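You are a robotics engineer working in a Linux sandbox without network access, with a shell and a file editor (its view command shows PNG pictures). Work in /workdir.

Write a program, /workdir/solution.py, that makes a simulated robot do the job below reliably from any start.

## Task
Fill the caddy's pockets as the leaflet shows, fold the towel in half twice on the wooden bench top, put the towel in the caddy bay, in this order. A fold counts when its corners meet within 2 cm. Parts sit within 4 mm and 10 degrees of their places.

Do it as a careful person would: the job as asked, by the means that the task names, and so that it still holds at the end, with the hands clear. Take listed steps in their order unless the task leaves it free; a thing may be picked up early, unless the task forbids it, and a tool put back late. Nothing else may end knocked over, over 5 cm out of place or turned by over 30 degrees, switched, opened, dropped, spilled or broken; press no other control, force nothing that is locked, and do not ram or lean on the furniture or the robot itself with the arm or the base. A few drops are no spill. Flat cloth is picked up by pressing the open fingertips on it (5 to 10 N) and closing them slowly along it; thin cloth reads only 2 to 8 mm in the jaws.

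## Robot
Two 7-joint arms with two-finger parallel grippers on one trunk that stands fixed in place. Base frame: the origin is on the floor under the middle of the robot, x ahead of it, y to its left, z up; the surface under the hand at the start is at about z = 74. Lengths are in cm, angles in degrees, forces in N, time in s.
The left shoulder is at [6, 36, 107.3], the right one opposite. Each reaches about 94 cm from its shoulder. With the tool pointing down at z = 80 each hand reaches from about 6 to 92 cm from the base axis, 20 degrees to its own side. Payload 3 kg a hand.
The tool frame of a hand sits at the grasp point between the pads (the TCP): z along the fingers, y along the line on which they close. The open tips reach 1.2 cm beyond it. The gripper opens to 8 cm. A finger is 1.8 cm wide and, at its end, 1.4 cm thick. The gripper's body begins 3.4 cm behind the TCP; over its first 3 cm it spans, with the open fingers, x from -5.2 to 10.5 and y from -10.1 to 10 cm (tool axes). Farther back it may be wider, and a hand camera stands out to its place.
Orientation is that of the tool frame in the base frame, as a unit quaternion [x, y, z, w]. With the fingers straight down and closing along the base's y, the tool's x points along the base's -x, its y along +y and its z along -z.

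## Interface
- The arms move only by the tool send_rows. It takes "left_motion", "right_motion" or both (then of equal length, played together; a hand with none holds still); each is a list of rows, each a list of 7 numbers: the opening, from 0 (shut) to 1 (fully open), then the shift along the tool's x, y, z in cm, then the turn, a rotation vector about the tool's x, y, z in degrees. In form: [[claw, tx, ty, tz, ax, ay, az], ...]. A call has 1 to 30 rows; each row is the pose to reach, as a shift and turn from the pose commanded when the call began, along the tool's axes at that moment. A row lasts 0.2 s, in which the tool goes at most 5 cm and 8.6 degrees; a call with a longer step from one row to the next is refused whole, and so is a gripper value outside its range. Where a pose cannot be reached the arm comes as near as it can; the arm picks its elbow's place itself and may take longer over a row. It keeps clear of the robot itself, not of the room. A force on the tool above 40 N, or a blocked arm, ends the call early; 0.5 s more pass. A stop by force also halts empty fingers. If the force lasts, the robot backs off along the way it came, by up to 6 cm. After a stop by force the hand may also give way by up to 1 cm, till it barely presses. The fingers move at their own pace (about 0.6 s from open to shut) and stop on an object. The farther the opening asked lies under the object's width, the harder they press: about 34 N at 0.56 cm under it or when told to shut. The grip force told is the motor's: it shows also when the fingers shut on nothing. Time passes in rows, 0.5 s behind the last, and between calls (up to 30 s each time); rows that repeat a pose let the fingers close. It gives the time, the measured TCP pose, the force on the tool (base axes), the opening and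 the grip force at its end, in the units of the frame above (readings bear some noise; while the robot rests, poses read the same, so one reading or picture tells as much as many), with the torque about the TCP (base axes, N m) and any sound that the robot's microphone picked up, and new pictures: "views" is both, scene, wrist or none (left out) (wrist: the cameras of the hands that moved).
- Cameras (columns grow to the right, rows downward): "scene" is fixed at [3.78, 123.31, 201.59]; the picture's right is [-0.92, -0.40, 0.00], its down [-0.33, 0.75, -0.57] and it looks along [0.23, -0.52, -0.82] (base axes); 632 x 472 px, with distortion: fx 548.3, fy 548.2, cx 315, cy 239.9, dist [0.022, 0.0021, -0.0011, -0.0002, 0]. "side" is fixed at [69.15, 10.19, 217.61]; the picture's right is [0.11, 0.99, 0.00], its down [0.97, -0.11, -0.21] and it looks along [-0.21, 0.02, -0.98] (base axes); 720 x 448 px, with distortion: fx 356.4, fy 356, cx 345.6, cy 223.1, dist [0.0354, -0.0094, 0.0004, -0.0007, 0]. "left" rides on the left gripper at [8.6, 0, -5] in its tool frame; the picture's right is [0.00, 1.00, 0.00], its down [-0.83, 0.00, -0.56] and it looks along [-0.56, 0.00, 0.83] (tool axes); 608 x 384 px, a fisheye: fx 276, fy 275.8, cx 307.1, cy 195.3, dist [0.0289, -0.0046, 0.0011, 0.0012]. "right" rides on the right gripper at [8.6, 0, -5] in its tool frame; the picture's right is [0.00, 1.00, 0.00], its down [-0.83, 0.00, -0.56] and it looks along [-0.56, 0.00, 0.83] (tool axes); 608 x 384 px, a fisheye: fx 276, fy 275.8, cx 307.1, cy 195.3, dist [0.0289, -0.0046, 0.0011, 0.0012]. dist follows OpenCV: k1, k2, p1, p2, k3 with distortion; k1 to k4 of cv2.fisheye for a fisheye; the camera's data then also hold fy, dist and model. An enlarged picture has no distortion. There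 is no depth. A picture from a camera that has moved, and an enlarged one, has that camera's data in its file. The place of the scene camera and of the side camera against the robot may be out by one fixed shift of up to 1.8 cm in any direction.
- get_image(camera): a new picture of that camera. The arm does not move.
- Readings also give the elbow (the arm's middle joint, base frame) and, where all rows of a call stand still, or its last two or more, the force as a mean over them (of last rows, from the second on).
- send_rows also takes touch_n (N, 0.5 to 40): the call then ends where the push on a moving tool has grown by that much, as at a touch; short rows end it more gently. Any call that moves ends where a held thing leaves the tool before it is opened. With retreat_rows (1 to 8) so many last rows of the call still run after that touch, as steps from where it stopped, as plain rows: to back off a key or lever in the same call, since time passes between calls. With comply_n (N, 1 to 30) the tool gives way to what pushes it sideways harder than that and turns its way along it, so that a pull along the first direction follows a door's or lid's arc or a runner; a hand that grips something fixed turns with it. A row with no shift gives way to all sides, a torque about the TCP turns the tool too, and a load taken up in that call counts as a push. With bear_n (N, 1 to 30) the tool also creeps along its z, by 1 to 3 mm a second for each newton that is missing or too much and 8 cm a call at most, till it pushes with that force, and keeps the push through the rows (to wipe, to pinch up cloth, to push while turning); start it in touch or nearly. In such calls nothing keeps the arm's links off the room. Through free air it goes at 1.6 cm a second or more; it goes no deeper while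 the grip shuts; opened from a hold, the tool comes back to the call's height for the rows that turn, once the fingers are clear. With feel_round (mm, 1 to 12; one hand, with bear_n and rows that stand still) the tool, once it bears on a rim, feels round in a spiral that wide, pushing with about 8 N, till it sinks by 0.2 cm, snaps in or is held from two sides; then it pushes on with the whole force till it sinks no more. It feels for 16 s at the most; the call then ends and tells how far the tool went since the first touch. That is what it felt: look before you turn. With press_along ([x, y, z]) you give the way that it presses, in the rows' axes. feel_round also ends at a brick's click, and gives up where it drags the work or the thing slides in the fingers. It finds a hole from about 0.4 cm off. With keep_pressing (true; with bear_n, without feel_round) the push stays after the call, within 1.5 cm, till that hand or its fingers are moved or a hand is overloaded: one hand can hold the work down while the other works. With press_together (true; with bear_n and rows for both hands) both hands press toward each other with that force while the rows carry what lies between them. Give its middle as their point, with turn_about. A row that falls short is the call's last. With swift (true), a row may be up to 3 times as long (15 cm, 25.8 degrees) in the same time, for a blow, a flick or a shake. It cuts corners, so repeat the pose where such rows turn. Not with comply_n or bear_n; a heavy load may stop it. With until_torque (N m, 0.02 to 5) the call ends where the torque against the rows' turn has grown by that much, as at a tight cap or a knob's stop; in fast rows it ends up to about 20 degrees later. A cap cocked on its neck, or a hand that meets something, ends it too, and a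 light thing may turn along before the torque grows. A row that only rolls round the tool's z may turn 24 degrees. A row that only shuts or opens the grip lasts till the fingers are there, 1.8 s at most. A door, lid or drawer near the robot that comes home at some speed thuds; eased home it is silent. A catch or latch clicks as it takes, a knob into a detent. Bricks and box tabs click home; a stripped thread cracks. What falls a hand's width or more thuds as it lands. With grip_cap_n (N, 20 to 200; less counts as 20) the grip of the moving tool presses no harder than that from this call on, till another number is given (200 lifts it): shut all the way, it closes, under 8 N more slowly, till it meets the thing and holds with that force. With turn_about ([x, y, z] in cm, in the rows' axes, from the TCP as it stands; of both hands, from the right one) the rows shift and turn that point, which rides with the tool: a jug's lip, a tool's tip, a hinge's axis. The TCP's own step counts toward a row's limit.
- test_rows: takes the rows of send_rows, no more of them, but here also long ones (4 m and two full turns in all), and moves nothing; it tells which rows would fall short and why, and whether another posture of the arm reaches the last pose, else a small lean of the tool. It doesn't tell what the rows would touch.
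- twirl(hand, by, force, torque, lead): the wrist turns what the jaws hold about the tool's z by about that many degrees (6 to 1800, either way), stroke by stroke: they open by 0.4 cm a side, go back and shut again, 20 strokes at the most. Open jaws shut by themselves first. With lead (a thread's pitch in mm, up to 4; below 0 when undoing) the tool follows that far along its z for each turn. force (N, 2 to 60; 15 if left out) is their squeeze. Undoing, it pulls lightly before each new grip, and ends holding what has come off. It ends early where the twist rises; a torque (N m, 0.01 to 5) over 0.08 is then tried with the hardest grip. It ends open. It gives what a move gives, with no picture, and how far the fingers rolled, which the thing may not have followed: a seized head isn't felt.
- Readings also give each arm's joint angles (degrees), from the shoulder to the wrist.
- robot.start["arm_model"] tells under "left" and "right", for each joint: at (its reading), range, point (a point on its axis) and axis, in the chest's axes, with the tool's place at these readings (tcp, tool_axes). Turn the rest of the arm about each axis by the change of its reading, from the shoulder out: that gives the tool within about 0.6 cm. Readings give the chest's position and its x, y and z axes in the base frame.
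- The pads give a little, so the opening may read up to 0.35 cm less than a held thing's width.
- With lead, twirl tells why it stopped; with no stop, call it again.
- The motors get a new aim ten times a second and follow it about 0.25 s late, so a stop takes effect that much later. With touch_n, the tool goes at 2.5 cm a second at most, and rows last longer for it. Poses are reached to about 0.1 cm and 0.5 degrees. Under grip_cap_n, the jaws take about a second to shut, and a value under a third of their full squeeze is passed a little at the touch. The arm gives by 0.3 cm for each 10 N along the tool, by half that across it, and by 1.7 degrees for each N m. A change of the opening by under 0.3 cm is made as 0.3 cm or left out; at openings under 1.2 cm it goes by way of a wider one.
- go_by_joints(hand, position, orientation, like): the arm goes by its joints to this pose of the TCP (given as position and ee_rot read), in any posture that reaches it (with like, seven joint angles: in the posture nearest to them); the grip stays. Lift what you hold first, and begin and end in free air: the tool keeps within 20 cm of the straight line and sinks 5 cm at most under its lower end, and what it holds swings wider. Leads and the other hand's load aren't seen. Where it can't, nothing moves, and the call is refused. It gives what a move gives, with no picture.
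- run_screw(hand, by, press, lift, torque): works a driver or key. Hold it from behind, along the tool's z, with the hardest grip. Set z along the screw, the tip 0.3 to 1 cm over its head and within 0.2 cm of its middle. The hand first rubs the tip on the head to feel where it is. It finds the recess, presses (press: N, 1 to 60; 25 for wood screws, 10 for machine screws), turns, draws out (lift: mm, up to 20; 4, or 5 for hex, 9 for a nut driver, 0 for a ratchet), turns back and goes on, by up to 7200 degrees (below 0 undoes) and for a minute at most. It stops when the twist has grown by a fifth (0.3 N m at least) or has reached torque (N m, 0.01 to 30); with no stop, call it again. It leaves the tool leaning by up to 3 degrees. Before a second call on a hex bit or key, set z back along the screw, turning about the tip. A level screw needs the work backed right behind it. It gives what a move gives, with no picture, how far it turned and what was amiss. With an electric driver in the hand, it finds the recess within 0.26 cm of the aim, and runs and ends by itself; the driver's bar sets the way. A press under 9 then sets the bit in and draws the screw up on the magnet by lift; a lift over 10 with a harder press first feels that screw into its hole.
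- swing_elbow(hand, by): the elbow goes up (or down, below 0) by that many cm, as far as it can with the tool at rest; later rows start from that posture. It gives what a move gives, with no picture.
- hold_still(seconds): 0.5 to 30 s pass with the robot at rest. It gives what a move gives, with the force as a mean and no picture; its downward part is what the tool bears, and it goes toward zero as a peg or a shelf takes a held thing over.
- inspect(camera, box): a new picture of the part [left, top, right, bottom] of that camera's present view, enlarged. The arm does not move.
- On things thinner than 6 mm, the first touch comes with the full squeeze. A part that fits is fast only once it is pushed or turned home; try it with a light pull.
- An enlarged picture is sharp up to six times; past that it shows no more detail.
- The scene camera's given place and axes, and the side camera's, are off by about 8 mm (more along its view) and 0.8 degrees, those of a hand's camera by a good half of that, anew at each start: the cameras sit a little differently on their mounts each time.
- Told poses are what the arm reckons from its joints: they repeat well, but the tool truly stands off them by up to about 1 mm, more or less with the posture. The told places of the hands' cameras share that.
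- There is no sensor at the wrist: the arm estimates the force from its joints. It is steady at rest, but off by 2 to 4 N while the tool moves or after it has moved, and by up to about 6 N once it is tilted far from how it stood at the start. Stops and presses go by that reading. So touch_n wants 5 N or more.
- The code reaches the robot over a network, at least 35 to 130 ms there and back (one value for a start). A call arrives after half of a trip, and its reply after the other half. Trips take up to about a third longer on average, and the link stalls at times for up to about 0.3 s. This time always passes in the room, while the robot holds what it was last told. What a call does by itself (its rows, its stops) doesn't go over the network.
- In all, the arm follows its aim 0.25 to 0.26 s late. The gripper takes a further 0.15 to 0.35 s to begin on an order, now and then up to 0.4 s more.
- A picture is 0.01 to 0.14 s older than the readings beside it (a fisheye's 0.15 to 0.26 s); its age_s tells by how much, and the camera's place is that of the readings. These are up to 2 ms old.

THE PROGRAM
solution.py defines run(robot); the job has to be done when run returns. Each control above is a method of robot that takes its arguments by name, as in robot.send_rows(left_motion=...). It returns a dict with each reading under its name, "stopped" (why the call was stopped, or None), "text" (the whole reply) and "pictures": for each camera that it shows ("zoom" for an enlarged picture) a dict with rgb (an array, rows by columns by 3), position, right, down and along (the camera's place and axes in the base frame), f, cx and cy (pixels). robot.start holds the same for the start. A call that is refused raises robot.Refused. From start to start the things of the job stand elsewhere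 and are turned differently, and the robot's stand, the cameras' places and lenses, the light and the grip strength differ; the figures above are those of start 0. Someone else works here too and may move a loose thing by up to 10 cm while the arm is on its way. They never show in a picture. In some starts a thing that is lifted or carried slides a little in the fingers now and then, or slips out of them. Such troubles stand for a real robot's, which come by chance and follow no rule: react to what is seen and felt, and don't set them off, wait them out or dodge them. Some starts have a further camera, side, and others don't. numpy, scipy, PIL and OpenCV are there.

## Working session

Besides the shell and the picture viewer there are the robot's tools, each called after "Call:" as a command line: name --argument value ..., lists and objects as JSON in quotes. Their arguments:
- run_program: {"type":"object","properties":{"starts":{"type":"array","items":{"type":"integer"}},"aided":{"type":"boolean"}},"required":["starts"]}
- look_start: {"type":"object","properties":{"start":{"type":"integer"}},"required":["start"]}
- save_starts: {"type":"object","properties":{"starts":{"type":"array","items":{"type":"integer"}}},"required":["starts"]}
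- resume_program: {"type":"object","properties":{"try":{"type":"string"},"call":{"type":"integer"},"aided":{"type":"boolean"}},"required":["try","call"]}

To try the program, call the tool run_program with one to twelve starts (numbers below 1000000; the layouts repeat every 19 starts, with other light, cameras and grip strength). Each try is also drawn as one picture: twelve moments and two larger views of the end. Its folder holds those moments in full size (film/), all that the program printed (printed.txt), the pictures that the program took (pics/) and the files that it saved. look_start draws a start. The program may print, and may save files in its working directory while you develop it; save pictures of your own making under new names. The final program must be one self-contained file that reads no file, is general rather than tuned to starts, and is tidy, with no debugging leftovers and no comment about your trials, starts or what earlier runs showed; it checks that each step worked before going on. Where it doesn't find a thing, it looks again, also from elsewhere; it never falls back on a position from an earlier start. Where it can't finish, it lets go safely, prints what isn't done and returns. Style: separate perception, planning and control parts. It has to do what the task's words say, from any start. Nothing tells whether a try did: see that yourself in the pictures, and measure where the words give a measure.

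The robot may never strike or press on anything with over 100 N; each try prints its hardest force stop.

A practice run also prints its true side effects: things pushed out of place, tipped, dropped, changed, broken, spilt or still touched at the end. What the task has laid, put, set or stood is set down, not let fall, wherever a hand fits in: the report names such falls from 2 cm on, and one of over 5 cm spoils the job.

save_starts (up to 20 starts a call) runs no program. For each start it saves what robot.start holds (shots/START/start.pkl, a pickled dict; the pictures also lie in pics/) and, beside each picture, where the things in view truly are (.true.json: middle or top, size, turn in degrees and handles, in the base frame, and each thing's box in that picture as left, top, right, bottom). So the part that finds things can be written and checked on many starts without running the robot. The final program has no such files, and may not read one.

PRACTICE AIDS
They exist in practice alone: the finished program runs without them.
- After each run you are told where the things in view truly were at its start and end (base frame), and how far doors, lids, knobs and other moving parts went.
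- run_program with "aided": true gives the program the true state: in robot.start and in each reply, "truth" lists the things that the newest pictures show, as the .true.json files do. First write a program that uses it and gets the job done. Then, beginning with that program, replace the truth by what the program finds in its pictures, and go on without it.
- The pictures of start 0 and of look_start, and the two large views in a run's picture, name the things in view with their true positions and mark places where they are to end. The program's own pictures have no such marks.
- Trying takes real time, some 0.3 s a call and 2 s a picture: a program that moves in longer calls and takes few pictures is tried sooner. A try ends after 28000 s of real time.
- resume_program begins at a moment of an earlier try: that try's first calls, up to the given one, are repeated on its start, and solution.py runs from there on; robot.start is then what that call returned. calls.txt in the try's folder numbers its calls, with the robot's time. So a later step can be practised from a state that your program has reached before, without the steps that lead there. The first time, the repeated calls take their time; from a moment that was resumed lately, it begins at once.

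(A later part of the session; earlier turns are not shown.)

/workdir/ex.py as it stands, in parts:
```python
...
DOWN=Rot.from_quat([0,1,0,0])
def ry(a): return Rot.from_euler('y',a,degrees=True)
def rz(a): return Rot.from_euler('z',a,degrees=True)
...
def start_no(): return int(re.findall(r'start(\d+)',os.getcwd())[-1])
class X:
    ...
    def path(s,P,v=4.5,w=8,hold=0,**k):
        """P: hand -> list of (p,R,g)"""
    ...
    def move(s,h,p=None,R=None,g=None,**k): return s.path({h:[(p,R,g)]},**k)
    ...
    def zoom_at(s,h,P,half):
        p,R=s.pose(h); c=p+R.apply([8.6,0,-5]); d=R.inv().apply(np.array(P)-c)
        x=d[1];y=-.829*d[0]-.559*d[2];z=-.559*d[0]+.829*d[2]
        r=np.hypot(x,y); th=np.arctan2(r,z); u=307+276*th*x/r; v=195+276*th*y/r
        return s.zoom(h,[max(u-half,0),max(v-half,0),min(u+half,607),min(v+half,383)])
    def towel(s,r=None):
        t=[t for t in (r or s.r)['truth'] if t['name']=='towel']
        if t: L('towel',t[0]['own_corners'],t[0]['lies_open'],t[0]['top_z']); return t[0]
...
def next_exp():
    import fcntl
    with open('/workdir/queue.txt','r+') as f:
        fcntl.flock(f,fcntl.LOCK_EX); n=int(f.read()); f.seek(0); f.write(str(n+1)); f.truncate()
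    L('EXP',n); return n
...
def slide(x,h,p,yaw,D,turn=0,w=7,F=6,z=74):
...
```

```bash
cd /workdir; cat solution.py; cat cam.py; cat kin.py; cat tab.py; cat mont.py; ls runs | tail -20
```

```text
import sys; sys.path.insert(0,'/workdir')
from ex import *
def run(robot):
    x=X(robot); e=next_exp(); h='left'
    def corners(cam='left'): return np.array(x.towel(robot.get_image(camera=cam))['own_corners'])
    C=corners()
    x.move(h,[43.5,38,90],rz(-90)*DOWN)
    slide(x,h,[43.7,38],-90,[10,6],turn=165); corners()
    c=np.array([53.7,44,0]); d=rz(165).apply([0,1,0])
    x.move(h,[53,40,90],rz(-15)*DOWN)
    yaw=sw1(x,h,c+d*9.8,d,dep=4,mar=1.6,hint=0,thick=.4,z=75.5,n=8); corners()
    p=x.pose(h)[0]
    x.path({h:[(p+d*2+[0,0,3.5],rz(yaw)*DOWN,None),([50,28,82],None,None),([48.5,21,81],None,None)]},v=1.5); corners()
    x.path({h:[([46,14,79.5],rz(-25)*DOWN,None),([45.5,12.5,78.5],None,None)]},v=1.5); corners()
    release(x,{h:[0,0,0]},w=4)
    x.move(h,[58,18,100],DOWN,1); C=corners()
import numpy as np, cv2, json, pickle
from PIL import Image
def load(f):
    c=json.load(open(f[:-4]+'.json')); c={k:(np.array(v) if isinstance(v,list) else v) for k,v in c.items()}; c['rgb']=np.array(Image.open(f).convert('RGB')); return c
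def proj(c,P):
    d=np.asarray(P,float)-c['position']; x=d@c['right'];y=d@c['down'];z=d@c['along']; m=c.get('model'); k=c.get('dist')
    if m=='fisheye':
        r=np.hypot(x,y)+1e-9; t=np.arctan2(r,z); t=t*(1+k[0]*t**2+k[1]*t**4+k[2]*t**6+k[3]*t**8); a,b=t*x/r,t*y/r
    else:
        a,b=x/z,y/z
        if m:
            r=a*a+b*b; s=1+k[0]*r+k[1]*r*r; a,b=a*s+2*k[2]*a*b+k[3]*(r+2*a*a),b*s+k[2]*(r+2*b*b)+2*k[3]*a*b
    return np.stack([c['cx']+c['f']*a,c['cy']+c.get('fy',c['f'])*b],-1)
def ortho(c,x0,x1,y0,y1,z,s=10):
    """top view: far (+x) up, left (+y) left"""
    X,Y=np.meshgrid(np.arange(x1,x0,-1/s),np.arange(y1,y0,-1/s),indexing='ij')
    uv=proj(c,np.stack([X,Y,X*0+z],-1)).astype(np.float32)
    return cv2.remap(c['rgb'],uv[...,0],uv[...,1],cv2.INTER_LINEAR)
import numpy as np, pickle
from scipy.spatial.transform import Rotation as Rot
from scipy.optimize import least_squares
d=pickle.load(open('/workdir/shots/0/start.pkl','rb')); M=d['arm_model']; C=np.array(d['chest position'])
def fk(h,q):
    m=M[h]; R=np.eye(3); t=np.zeros(3); pts=[]
    for a,p,ax,qq in zip(m['at'],m['point'],m['axis'],q):
        p=np.array(p); pts.append(R@p+t+C); r=Rot.from_rotvec(np.radians(qq-a)*np.array(ax)/np.linalg.norm(ax)).as_matrix()
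        t=R@(p-r@p)+t; R=R@r
    return R@m['tcp']+t+C, R@np.array(m['tool_axes']).T, np.array(pts)
def ik(h,p,R,q0=None):
    m=M[h]; lo,hi=np.array(m['range']).T; q0=np.clip(m['at'] if q0 is None else q0,lo+1,hi-1)
    def f(q):
        a,b,_=fk(h,q); return np.r_[a-p,Rot.from_matrix(R.as_matrix().T@b).as_rotvec()*20,(q[2]-0)*1e-3]
    s=least_squares(f,q0,bounds=(lo,hi)); return s.x,np.linalg.norm(s.fun[:6])
import json,glob,pickle,sys
def truth(s):
    T={}
    for f in glob.glob(f'shots/{s}/pics/*.true.json'):
        for t in json.load(open(f))['things']:
            T[(t['name'],tuple(t.get('centre',t.get('top'))))]=t
    return list(T.values())
if __name__=='__main__':
  for s in map(int,sys.argv[1:]):
    T=truth(s); d=pickle.load(open(f'shots/{s}/start.pkl','rb'))
    print('==',s,list(d['pictures']),d['left_position'],d['right_position'],d['chest position'],[ (t['name'][:5],t['top'],t['yaw']) for t in T if 'top' in t])
    o=[]
    for t in sorted(T,key=lambda t:t['name']):
        if t['name'] in('spare servo','grease pot','fuse case','spare motor','purple cell','battery pack'):
            o.append(f"{t['name'].split()[-1] if t['name'][0] in 'sp' else t['name'][:4]} {t['centre']} y{t['yaw']:.0f}"+(f" T{t['tilt']}" if t['tilt'] else ''))
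    print('; '.join(o))
    for t in T:
        if t['name']=='towel': print('  towel',t['own_corners'],t['lies_open'])
import sys,glob
from PIL import Image, ImageDraw
def mont(files,out,n=3,w=600,rot=0,label=True):
    ims=[]
    for f in files:
        im=Image.open(f).convert('RGB') if isinstance(f,str) else Image.fromarray(f)
        if rot: im=im.rotate(rot,expand=True)
        im=im.resize((w,int(im.height*w/im.width)),Image.LANCZOS)
        if label and isinstance(f,str): ImageDraw.Draw(im).text((3,3),f.split('/')[-1][:-4],fill=(255,0,255),font_size=16)
        ims.append(im)
    h=max(i.height for i in ims); m=(len(ims)+n-1)//n
    M=Image.new('RGB',(w*min(n,len(ims)),h*m))
    for i,im in enumerate(ims): M.paste(im,((i%n)*w,(i//n)*h))
    M.save(out,quality=90)
if __name__=='__main__':
    mont(sys.argv[5:],sys.argv[1],int(sys.argv[2]),int(sys.argv[3]),int(sys.argv[4]))
010_start13
010_start15
010_start2
011_start1
012_start1
013_start1
014_start1
015_start1
016_start1
017_start1
018_start1
019_start1
020_start1
021_start1
022_start1
023_start1
024_start1
025_start1
026_start1
027_start1
```

View /workdir/start0/pics/000_side.png

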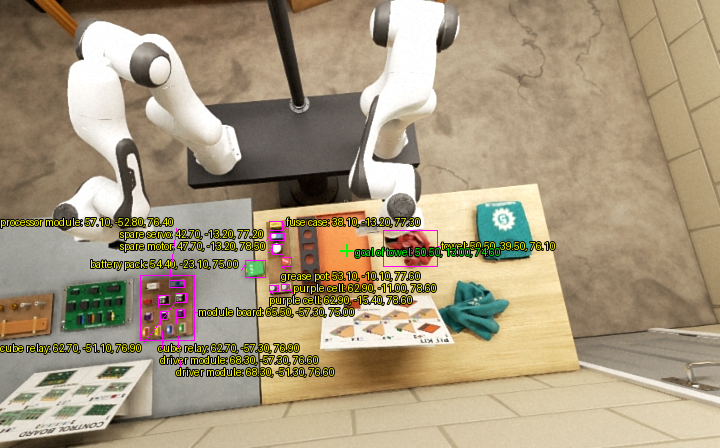

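```bash
cd /workdir; python3 tab.py $(seq 0 18); ls runs/027_start1/pics; cat runs/027_start1/log.txt | tail -30
```

```text
== 0 ['scene', 'right', 'left', 'side'] [50.12, 26.46, 108.3] [41.39, -58.63, 98.11] [-0.01, 0.0, 107.3] [('woode', [67.5, 37.0, 74.0], 90.0), ('caddy', [50.5, 13.0, 74.6], -90.0)]
batt [54.4, -23.1, 75.0] y-175 T90; fuse [38.1, -13.2, 77.3] y-90; grea [53.1, -10.1, 77.6] y-118; cell [62.9, -11.0, 78.6] y-90; cell [62.9, -15.4, 78.6] y-90; motor [47.7, -13.2, 78.5] y-90; servo [42.7, -13.2, 77.2] y-90
  towel [[55.9, 37.6, 74.1], [53.2, 50.4, 75.6], [51.2, 48.2, 74.1], [39.9, 30.4, 74.1]] 0.25
== 1 ['scene', 'right', 'left', 'side'] [44.17, 40.16, 106.33] [60.62, -11.59, 105.72] [0.01, -0.0, 107.3] [('woode', [67.5, 37.0, 74.0], 90.0), ('caddy', [50.5, 13.0, 74.6], -90.0)]
batt [58.0, -13.2, 78.7] y-90; fuse [33.2, -6.3, 75.1] y42 T89; grea [53.1, -13.2, 77.6] y-90; cell [62.9, -11.0, 78.6] y-90; cell [62.9, -15.4, 78.6] y-90; motor [47.6, -10.3, 78.5] y-105; servo [42.7, -13.2, 77.2] y-90
  towel [[59.0, 45.1, 74.1], [61.9, 56.2, 74.1], [54.7, 58.2, 74.1], [41.8, 39.1, 74.1]] 0.31
== 2 ['scene', 'right', 'left', 'side'] [51.6, 37.86, 98.82] [50.31, -12.99, 99.21] [0.0, -0.0, 107.3] [('woode', [67.5, 37.0, 74.0], 90.0), ('caddy', [50.5, 12.9, 74.6], -90.0)]
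batt [54.8, -17.6, 78.7] y-174; fuse [36.4, -13.7, 77.3] y28; grea [56.8, -9.5, 77.6] y35; cell [62.9, -11.0, 78.6] y-90; cell [62.9, -15.4, 78.6] y-90; motor [47.7, -13.2, 78.5] y-90; servo [44.0, -21.8, 75.0] y-19 T90
  towel [[57.3, 44.0, 74.1], [56.6, 54.1, 74.1], [54.0, 54.0, 74.1], [40.0, 39.6, 74.1]] 0.32
== 3 ['scene', 'right', 'left', 'side'] [53.86, 39.33, 102.3] [60.04, -20.06, 108.73] [0.01, 0.01, 107.32] [('woode', [67.5, 37.0, 74.0], 90.0), ('caddy', [50.5, 13.0, 74.6], -90.0)]
batt [57.9, -12.9, 78.7] y-92; fuse [35.1, -20.6, 75.1] y160 T89; grea [52.4, -15.8, 77.6] y5; cell [54.4, -11.1, 78.6] y-104; cell [69.5, -16.7, 75.0] y-93 T90; motor [48.2, -9.2, 78.5] y167; servo [46.2, -16.7, 77.2] y16
  towel [[56.4, 35.0, 74.1], [60.4, 42.8, 76.9], [53.2, 43.9, 74.1], [42.4, 27.0, 74.1]] 0.24
== 4 ['scene', 'right', 'left', 'side'] [50.32, 28.97, 101.98] [52.79, -15.35, 106.88] [0.01, -0.0, 107.3] [('woode', [67.5, 37.0, 74.0], 90.0), ('caddy', [50.5, 13.0, 74.6], -90.0)]
batt [58.9, -16.4, 78.7] y81; fuse [36.0, -17.2, 77.3] y131; grea [53.5, -16.1, 77.6] y-141; cell [47.2, -21.6, 75.0] y-176 T90; cell [69.8, -12.9, 75.1] y-91 T90; motor [47.7, -13.2, 78.5] y-90; servo [42.7, -13.2, 77.2] y-90
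  towel [[56.0, 35.6, 74.1], [56.3, 45.3, 77.2], [48.7, 45.8, 74.1], [41.6, 23.5, 74.1]] 0.3
== 5 ['scene', 'right', 'left', 'side'] [52.68, 29.49, 98.0] [57.53, -11.2, 108.52] [0.02, 0.0, 107.29] [('woode', [67.5, 37.0, 74.0], 90.0), ('caddy', [50.5, 13.0, 74.6], -90.0)]
batt [58.0, -13.2, 78.7] y-90; fuse [37.9, -19.7, 76.8] y127 T16; grea [38.2, -9.7, 77.6] y153; cell [62.9, -11.0, 78.6] y-90; cell [62.9, -15.4, 78.6] y-90; motor [48.9, -12.0, 78.5] y73; servo [42.7, -13.2, 77.2] y-90
  towel [[54.3, 40.2, 74.1], [52.4, 51.7, 75.2], [55.0, 40.7, 78.5], [40.0, 29.4, 74.1]] 0.24
== 6 ['scene', 'right', 'left', 'side'] [52.41, 30.69, 107.55] [51.65, -8.35, 103.47] [0.02, -0.0, 107.29] [('woode', [67.5, 37.0, 74.0], 90.0), ('caddy', [50.5, 13.0, 74.6], -90.0)]
batt [47.5, -12.7, 78.7] y-95; fuse [39.9, -21.4, 75.1] y18 T89; grea [59.2, -13.7, 77.6] y-150; cell [58.5, -8.9, 78.6] y-13; cell [54.3, -17.5, 78.6] y-76; motor [69.5, -22.0, 75.8] y43 T90; servo [42.7, -13.2, 77.2] y-90
  towel [[51.7, 39.6, 74.1], [49.4, 50.8, 74.1], [49.2, 47.7, 76.1], [37.5, 30.6, 74.1]] 0.24
== 7 ['scene', 'right', 'left', 'side'] [50.22, 27.61, 100.22] [48.07, -6.88, 100.13] [-0.02, -0.0, 107.3] [('woode', [67.5, 37.0, 74.0], 90.0), ('caddy', [50.5, 12.9, 74.6], -90.0)]
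batt [59.1, -13.4, 78.7] y-90; fuse [32.6, -18.9, 75.1] y84 T89; grea [53.1, -13.2, 77.6] y-90; cell [62.9, -11.0, 78.6] y-90; cell [67.8, -24.7, 75.0] y66 T90; motor [36.4, -9.1, 78.5] y101; servo [42.7, -13.2, 77.2] y-90
  towel [[55.8, 40.5, 74.1], [55.6, 52.7, 74.1], [52.4, 51.8, 74.1], [41.0, 37.0, 74.1]] 0.29
== 8 ['scene', 'right', 'left', 'side'] [66.71, 19.23, 107.08] [56.34, -26.57, 100.11] [-0.02, 0.01, 107.31] [('woode', [67.5, 27.0, 74.0], 90.0), ('caddy', [50.5, 3.0, 74.6], -90.0)]
batt [59.0, -27.6, 78.7] y101; fuse [38.1, -23.2, 77.3] y-90; grea [53.1, -23.2, 77.6] y-90; cell [62.9, -21.0, 78.6] y-90; cell [53.6, -19.1, 78.6] y79; motor [47.7, -23.2, 78.5] y-90; servo [42.7, -23.2, 77.2] y-90
  towel [[56.3, 28.9, 74.1], [53.9, 37.5, 77.1], [54.2, 24.8, 80.7], [42.1, 21.7, 74.1]] 0.24
== 9 ['scene', 'right', 'left', 'side'] [43.25, 38.92, 99.9] [52.06, 3.16, 105.32] [0.0, -0.0, 107.3] [('woode', [67.5, 47.0, 74.0], 90.0), ('caddy', [50.5, 23.0, 74.6], -90.0)]
batt [68.1, -12.8, 75.0] y-156 T90; fuse [38.1, -3.2, 77.3] y-90; grea [53.1, -3.2, 77.6] y-90; cell [54.4, 3.9, 77.5] y73 T50; cell [49.1, -11.2, 75.0] y-1 T90; motor [47.7, -3.2, 78.5] y-90; servo [42.7, -3.2, 77.2] y-90
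  towel [[57.4, 46.6, 74.1], [57.3, 59.9, 77.2], [48.6, 55.7, 74.1], [42.9, 38.4, 74.1]] 0.27
== 10 ['scene', 'right', 'left', 'side'] [40.86, 34.18, 98.94] [48.24, -5.19, 101.94] [-0.0, 0.0, 107.31] [('woode', [67.5, 37.0, 74.0], 90.0), ('caddy', [50.5, 13.0, 74.6], -90.0)]
batt [58.0, -13.2, 78.7] y-90; fuse [36.2, -15.5, 77.3] y76; grea [55.8, -21.7, 75.6] y-1 T90; cell [51.6, -6.1, 77.5] y-112 T47; cell [62.9, -15.4, 78.6] y-90; motor [47.7, -13.2, 78.5] y-90; servo [43.5, -20.9, 75.0] y11 T90
  towel [[51.8, 41.7, 74.1], [51.8, 52.9, 74.1], [53.7, 45.0, 77.9], [45.4, 34.4, 75.9]] 0.24
== 11 ['scene', 'right', 'left', 'side'] [52.98, 42.14, 107.47] [51.94, -13.27, 101.44] [0.0, -0.0, 107.31] [('woode', [67.5, 37.0, 74.0], 90.0), ('caddy', [50.5, 13.0, 74.6], -90.0)]
batt [58.0, -13.2, 78.7] y-90; fuse [36.4, -11.2, 77.3] y123; grea [53.1, -13.2, 77.6] y-90; cell [62.9, -11.0, 78.6] y-90; cell [48.1, -9.1, 78.6] y-145; motor [49.6, -23.7, 75.8] y175 T90; servo [42.5, -15.3, 77.2] y-111
  towel [[57.0, 38.3, 74.1], [63.3, 45.3, 76.3], [51.5, 47.0, 76.0], [42.2, 31.0, 74.1]] 0.28
== 12 ['scene', 'right', 'left', 'side'] [54.31, 38.16, 99.92] [41.76, -58.01, 106.15] [0.01, -0.01, 107.3] [('woode', [67.5, 37.0, 74.0], 90.0), ('caddy', [50.5, 13.0, 74.6], -90.0)]
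batt [58.0, -13.2, 78.7] y-90; fuse [35.8, -16.2, 77.3] y150; grea [53.1, -13.2, 77.6] y-90; cell [62.9, -11.0, 78.6] y-90; cell [62.9, -15.4, 78.6] y-90; motor [42.5, -14.8, 78.5] y-131; servo [39.8, -6.8, 76.4] y180 T34
  towel [[53.9, 40.0, 74.1], [57.4, 47.2, 76.4], [52.7, 42.4, 78.2], [37.4, 31.2, 74.1]] 0.25
== 13 ['scene', 'right', 'left', 'side'] [46.42, 27.27, 101.78] [65.85, -12.07, 105.8] [0.01, 0.01, 107.32] [('woode', [67.5, 37.0, 74.0], 90.0), ('caddy', [50.5, 13.0, 74.6], -90.0)]
batt [59.5, -23.0, 75.0] y-15 T90; fuse [37.8, -10.3, 77.3] y-15; grea [52.9, -13.2, 77.6] y-92; cell [62.8, -11.3, 78.6] y-92; cell [47.1, -17.2, 78.6] y81; motor [47.5, -13.0, 78.5] y-92; servo [42.5, -12.8, 77.2] y-92
  towel [[55.4, 40.7, 74.1], [54.8, 53.3, 75.1], [52.4, 50.8, 74.1], [38.9, 32.9, 74.1]] 0.29
== 14 ['scene', 'right', 'left', 'side'] [60.2, 24.92, 102.45] [62.46, -22.46, 107.07] [-0.02, 0.0, 107.3] [('woode', [67.5, 27.0, 74.0], 90.0), ('caddy', [50.5, 3.0, 74.6], -90.0)]
batt [58.0, -24.0, 78.7] y-91; fuse [36.7, -25.1, 77.3] y-69; grea [53.1, -23.9, 77.6] y-91; cell [62.9, -21.8, 78.6] y-91; cell [50.7, -16.5, 77.2] y-118 T48; motor [47.7, -23.9, 78.5] y-91; servo [42.7, -23.8, 77.2] y-91
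  towel [[62.0, 33.4, 74.1], [65.2, 42.5, 77.4], [55.6, 47.2, 74.1], [43.9, 26.7, 74.1]] 0.31
== 15 ['scene', 'right', 'left', 'side'] [39.45, 33.43, 104.21] [40.8, -3.67, 106.82] [0.01, -0.01, 107.29] [('woode', [67.5, 37.0, 74.0], 90.0), ('caddy', [50.5, 12.9, 74.6], -90.0)]
batt [58.0, -13.2, 78.7] y-90; fuse [35.4, -19.8, 76.8] y-119 T18; grea [53.1, -13.2, 77.6] y-90; cell [37.4, -9.1, 78.6] y-129; cell [62.9, -15.4, 78.6] y-90; motor [47.7, -13.2, 78.5] y-90; servo [42.0, -15.2, 77.2] y78
  towel [[58.8, 43.9, 74.1], [58.8, 53.7, 77.3], [55.2, 56.3, 74.1], [43.0, 34.8, 74.1]] 0.31
== 16 ['scene', 'right', 'left', 'side'] [49.1, 42.49, 100.84] [48.16, -6.16, 102.19] [-0.01, -0.03, 107.3] [('woode', [67.5, 37.0, 74.0], 90.0), ('caddy', [50.5, 12.9, 74.6], -90.0)]
batt [53.0, -9.0, 78.7] y-176; fuse [36.6, -11.4, 77.3] y65; grea [53.1, -13.2, 77.6] y-90; cell [62.9, -11.0, 78.6] y-90; cell [55.2, -21.2, 75.0] y0 T90; motor [47.1, -15.7, 78.5] y93; servo [42.7, -13.2, 77.2] y-90
  towel [[50.5, 39.7, 74.1], [49.5, 50.4, 74.1], [42.8, 51.4, 74.1], [37.3, 29.9, 74.2]] 0.28
== 17 ['scene', 'right', 'left', 'side'] [54.1, 42.11, 108.79] [56.82, -15.96, 108.89] [-0.01, -0.01, 107.29] [('woode', [67.5, 37.0, 74.0], 90.0), ('caddy', [50.5, 12.9, 74.6], -90.0)]
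batt [58.0, -13.2, 78.7] y-90; fuse [36.0, -10.1, 77.3] y-146; grea [53.1, -13.2, 77.6] y-90; cell [47.0, -12.0, 78.6] y-175; cell [47.8, -21.5, 75.1] y1 T90; motor [52.4, -23.9, 75.8] y178 T90; servo [42.7, -13.2, 77.2] y-90
  towel [[50.2, 39.2, 74.1], [50.5, 51.5, 74.1], [50.0, 38.8, 79.5], [38.3, 29.1, 74.1]] 0.26
== 18 ['scene', 'right', 'left', 'side'] [49.79, 40.68, 107.75] [47.98, -7.26, 99.42] [0.01, -0.0, 107.3] [('woode', [67.5, 37.0, 74.0], 90.0), ('caddy', [50.5, 13.0, 74.6], -90.0)]
batt [57.7, -13.3, 78.7] y-91; fuse [32.2, -19.6, 75.1] y-22 T89; grea [52.3, -10.2, 77.6] y83; cell [52.6, -16.9, 78.6] y-178; cell [62.6, -15.6, 78.6] y-91; motor [44.7, -15.4, 78.5] y-124; servo [38.5, -6.8, 76.4] y180 T36
  towel [[52.8, 39.3, 74.1], [51.1, 50.3, 74.1], [41.3, 51.2, 74.1], [38.8, 31.1, 74.1]] 0.29
099_left.json
099_left.png
100_left.json
100_left.png
111_left.json
111_left.png
118_left.json
118_left.png
120_left.json
120_left.png
123_left.json
123_left.png
127_left.json
127_left.png
[1] EXP 0
[2] towel [[38.8, 28.6, 74.3], [37.0, 27.9, 74.1], [37.9, 28.7, 77.2], [37.9, 29.2, 75.8]] 0.26 77.2
[4]  138.9  l [43.5, 38.04, 90.01] F[1.1, -1.1, 2.6] w8.0 g0.0
[5]  140.4  l [43.7, 37.97, 84.02] F[0.1, 0.3, 3.2] w7.0 g0.1
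[6]  142.4  l [43.73, 38.07, 77.53] F[1.3, 0.4, 1.3] w7.0 g0.1
[9]  143.9  l [43.61, 38.0, 75.78] F[-0.2, 1.2, 6.2] w7.0 g0.1
[12] rows 145.3  l [43.59, 38.01, 75.76] F[0.25, 1.26, 6.06] w7.0 g0.1
[28] rows 149.5  l [48.6, 40.97, 75.71] F[0.3, -1.7, 5.6] w7.0 g0.1
[43] rows 153.6  l [53.63, 44.02, 75.65] F[-1.1, -0.9, 5.3] w7.0 g0.1
[47]  155.0  l [53.6, 44.05, 83.48] F[0.6, 0.3, 1.3] w7.0 g0.2
[48] towel [[61.9, 50.7, 74.3], [64.2, 51.0, 74.1], [63.1, 50.7, 75.8], [62.6, 50.0, 74.6]] 0.27 76.6
[50]  158.2  l [53.08, 39.99, 90.03] F[0.8, 0.1, 2.5] w7.0 g0.0
[51]  159.8  l [51.44, 35.69, 84.95] F[-0.3, 3.1, 1.4] w5.6 g0.1
[52]  161.0  l [51.47, 35.66, 77.4] F[0.9, 2.5, 1.9] w5.6 g0.0
[54]  162.2  l [51.52, 35.75, 75.77] F[0.4, 0.2, 2.6] w5.6 g0.0
[64] rows 165.3  l [52.22, 38.39, 75.48] F[-0.6, -1.9, 6.9] w0.23 g30.2
[66] towel [[61.9, 52.6, 74.3], [64.1, 53.2, 74.1], [62.6, 52.2, 76.0], [62.4, 51.8, 74.7]] 0.24 78.4
[78]  169.1  l [48.47, 21.09, 80.91] F[-0.1, 2.6, 2.1] w0.23 g29.7
[79] towel [[56.2, 36.2, 74.3], [58.4, 37.0, 74.1], [56.9, 35.0, 76.2], [56.7, 35.6, 74.8]] 0.23 81.1
[87]  171.4  l [45.55, 12.5, 78.51] F[-0.4, 0.9, 1.1] w0.23 g29.3
[89] towel [[54.2, 27.1, 74.4], [56.3, 27.6, 74.1], [55.6, 25.2, 77.6], [54.4, 26.8, 75.6]] 0.23 79.1
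[94]  174.2  l [45.54, 12.49, 78.52] F[-0.52, 0.05, 0.76] w4.03 g0.0
[95]  175.7  l [45.5, 12.46, 86.44] F[1.5, 0.2, 2.7] w4.03 g0.0
[96]  177.4  l [57.98, 17.95, 100.1] F[0.1, 1.5, 1.7] w8.0 g0.1
[97] towel [[54.1, 27.1, 74.3], [56.3, 27.6, 74.1], [55.6, 25.1, 77.4], [54.4, 26.7, 75.5]] 0.24 78.9
```

```bash
cd /workdir; cat > solution.py <<'E'
import sys; sys.path.insert(0,'/workdir')
from ex import *
def run(robot):
    x=X(robot); e=next_exp(); h='left'
    def corners(cam='left'): return np.array(x.towel(robot.get_image(camera=cam))['own_corners'])
    C=corners()
    x.move(h,[47,14,90],rz(-20)*DOWN)
    slide(x,h,[46.3,15.5],-20,[1.5,-3],turn=-72,z=74.6); 
    x.move(h,[58,14,100],DOWN,1); C=corners()
    robot.get_image(camera='side')
E
echo 0 > queue.txt
```

```text
(no output)
```

Call:
resume_program --try "027_start1" --call 98 --aided true

```text
start 1: the program ran to its end; ended at 193 s after 11 calls; force stops 0; side effects: none; picture: runs/028_start1/film.png
truly, at the start (base frame, cm): spare servo middle [42.7, -13.2, 77.2], turned -90.0 degrees; grease pot middle [53.1, -13.2, 77.6], turned -90.0 degrees; fuse case middle [33.2, -6.3, 75.1], turned 42.0 degrees; spare motor middle [47.6, -10.3, 78.5], turned -105.0 degrees; purple cell middle [62.9, -11.0, 78.6], turned -90.0 degrees; purple cell middle [62.9, -15.4, 78.6], turned -90.0 degrees; battery pack middle [58.0, -13.2, 78.7], turned -90.0 degrees; towel middle [54.8, 45.4, 75.9], its own corners [[59.0, 45.1, 74.1], [61.9, 56.2, 74.1], [54.7, 58.2, 74.1], [41.8, 39.1, 74.1]], 31% lying open; wooden bench top top [67.5, 37.0, 74.0], turned 90.0 degrees; caddy bay top [50.5, 13.0, 74.6], turned -90.0 degrees; spares board middle [50.5, -13.2, 75.2], turned -90.0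 degrees; pit caddy middle [50.5, 9.0, 75.5], turned -90.0 degrees; pit kit leaflet middle [79.9, 22.0, 87.3], turned -86.0 degrees
truly, at the end (base frame, cm): spare servo middle [42.7, -13.2, 77.2], turned -90.0 degrees; grease pot middle [53.1, -13.2, 77.6], turned -90.0 degrees; fuse case middle [33.2, -6.3, 75.1], turned 42.0 degrees; spare motor middle [47.6, -10.3, 78.5], turned -105.0 degrees; purple cell middle [62.9, -11.0, 78.6], turned -90.0 degrees; purple cell middle [62.9, -15.4, 78.6], turned -90.0 degrees; battery pack middle [58.0, -13.2, 78.7], turned -90.0 degrees; towel middle [53.5, 13.1, 75.1], its own corners [[63.2, 9.8, 74.9], [64.6, 8.3, 74.7], [61.2, 7.2, 75.8], [62.9, 9.4, 75.3]], 26% lying open; wooden bench top top [67.5, 37.0, 74.0], turned 90.0 degrees; caddy bay top [50.5, 13.0, 74.6], turned -90.0 degrees; pit caddy middle [50.5, 9.0, 75.5], turned -90.0 degrees; pit kit leaflet middle [79.9, 22.0, 87.3], turned -86.0 degrees; spares board middle [50.5, -13.2, 75.2], turned -90.0 degrees; processor module middle [57.1, -52.8, 76.4], turned -90.0 degrees
```

```bash
cd /workdir; cat runs/028_start1/log.txt; ls runs/028_start1/pics; python3 mont.py v/a.jpg 2 700 0 $(ls runs/028_start1/pics/*.png | tail -3)
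```

```text
[92] EXP 0
[93] towel [[54.1, 27.1, 74.3], [56.3, 27.6, 74.1], [55.6, 25.1, 77.4], [54.4, 26.7, 75.5]] 0.24 78.9
[94]  179.2  l [47.0, 14.05, 89.96] F[1.2, 1.0, 2.9] w8.0 g0.1
[95]  180.3  l [46.23, 15.47, 84.0] F[0.7, 0.0, 3.0] w7.0 g0.0
[95]  181.4  l [46.32, 15.51, 78.19] F[-1.0, 0.4, 1.7] w7.0 g0.0
[99]  182.8  l [46.29, 15.49, 76.29] F[1.0, 0.1, 0.9] w7.0 g0.2
[104] rows 184.2  l [46.34, 15.5, 76.13] F[-0.31, 0.14, 4.32] w7.0 g0.2
[117] rows 187.9  l [47.84, 12.41, 76.16] F[-0.4, 0.9, 5.8] w7.0 g0.1
[120]  189.3  l [47.74, 12.51, 84.0] F[-0.4, -0.1, 1.7] w7.0 g0.1
[122]  192.3  l [58.0, 13.93, 100.04] F[-0.2, 1.3, 0.7] w8.0 g0.0
[123] towel [[63.2, 9.8, 74.9], [64.6, 8.3, 74.7], [61.2, 7.2, 75.8], [62.9, 9.4, 75.3]] 0.26 78.6
128_left.json
128_left.png
129_left.json
129_left.png
140_left.json
140_left.png
141_side.json
141_side.png
```

View /workdir/v/a.jpg

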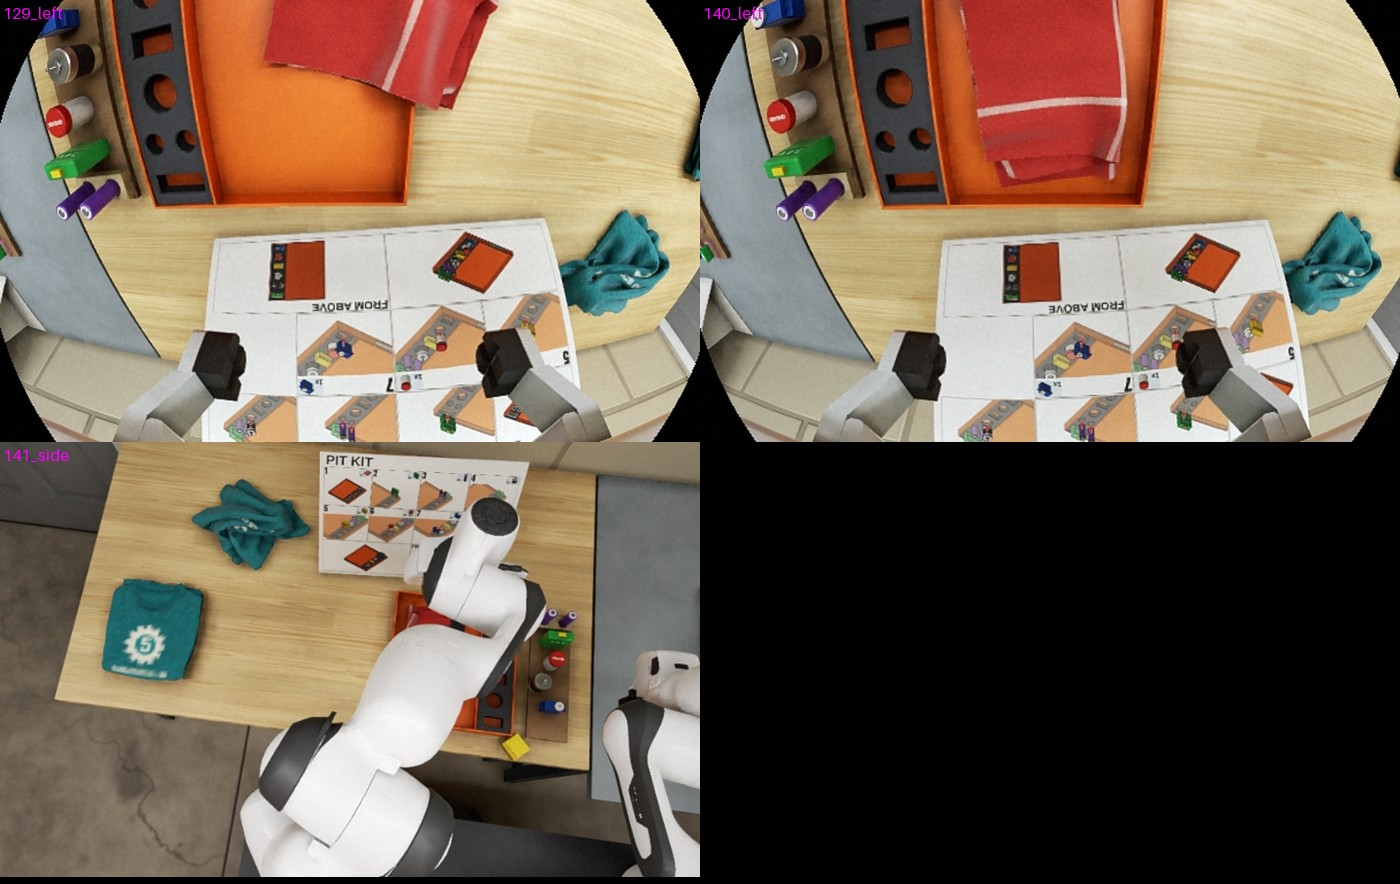

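```bash
cd /workdir
cat > solution.py <<'E'
import sys; sys.path.insert(0,'/workdir')
from ex import *
AL=np.array([-.559,0,.829]); CO=np.array([8.6,0,-5])
def look(t,yaw,off,dist):
    R=rz(yaw)*ry(34-off)*DOWN
    return np.array(t,float)-dist*R.apply(AL)-R.apply(CO),R,1
def run(robot):
    x=X(robot); D=[]
    yb=[t for t in robot.start['truth'] if t['name']=='pit caddy'][0]['centre'][1]-9
    def shot(r,l):
        x.path({'right':[r],'left':[l]},hold=1,views='wrist'); D.append({k:v for k,v in x.r.items()})
    shot(look((50,-12,74),0,20,42),look((50,48,74),0,20,42))
    shot(look((50,yb-11,76),-60,40,32),look((50,yb+48,74),50,35,34))
    shot(look((41,yb-12,76),30,12,27),look((50,yb+48,74),-30,10,34))
    shot(look((50,yb-13,76),90,48,32),look((50,yb+48,74),-90,45,34))
    shot(look((61,yb-12,76),130,15,27),look((50,yb+48,74),-130,20,34))
    pickle.dump(D,open('data.pkl','wb'))
    if start_no()<38 and start_no()%19 in(0,10):
        T=[t for t in x.r['truth']+D[2]['truth']+D[3]['truth'] if t['name'] in('spare servo','grease pot','fuse case','spare motor','purple cell','battery pack')]
        T=list({tuple(t['centre']):t for t in T}.values()); Z=[]
        for tg,yaw,off,dist in(((50,yb-13,76),90,55,34),((50,yb-10,76),90,3,32),((50,yb-12,76),0,50,36),((50,yb-12,76),-70,55,34)):
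            x.path({'right':[look(tg,yaw,off,dist)]},hold=1)
            for t in T: Z.append((t,x.zoom_at('right',t['centre'],42)))
            if off<50 or yaw<0:
                for px in (40,50,60): Z.append((None,x.zoom_at('right',(px,yb-1,77),70)))
        pickle.dump(Z,open('zoom.pkl','wb'))
E
```

```text
(no output)
```

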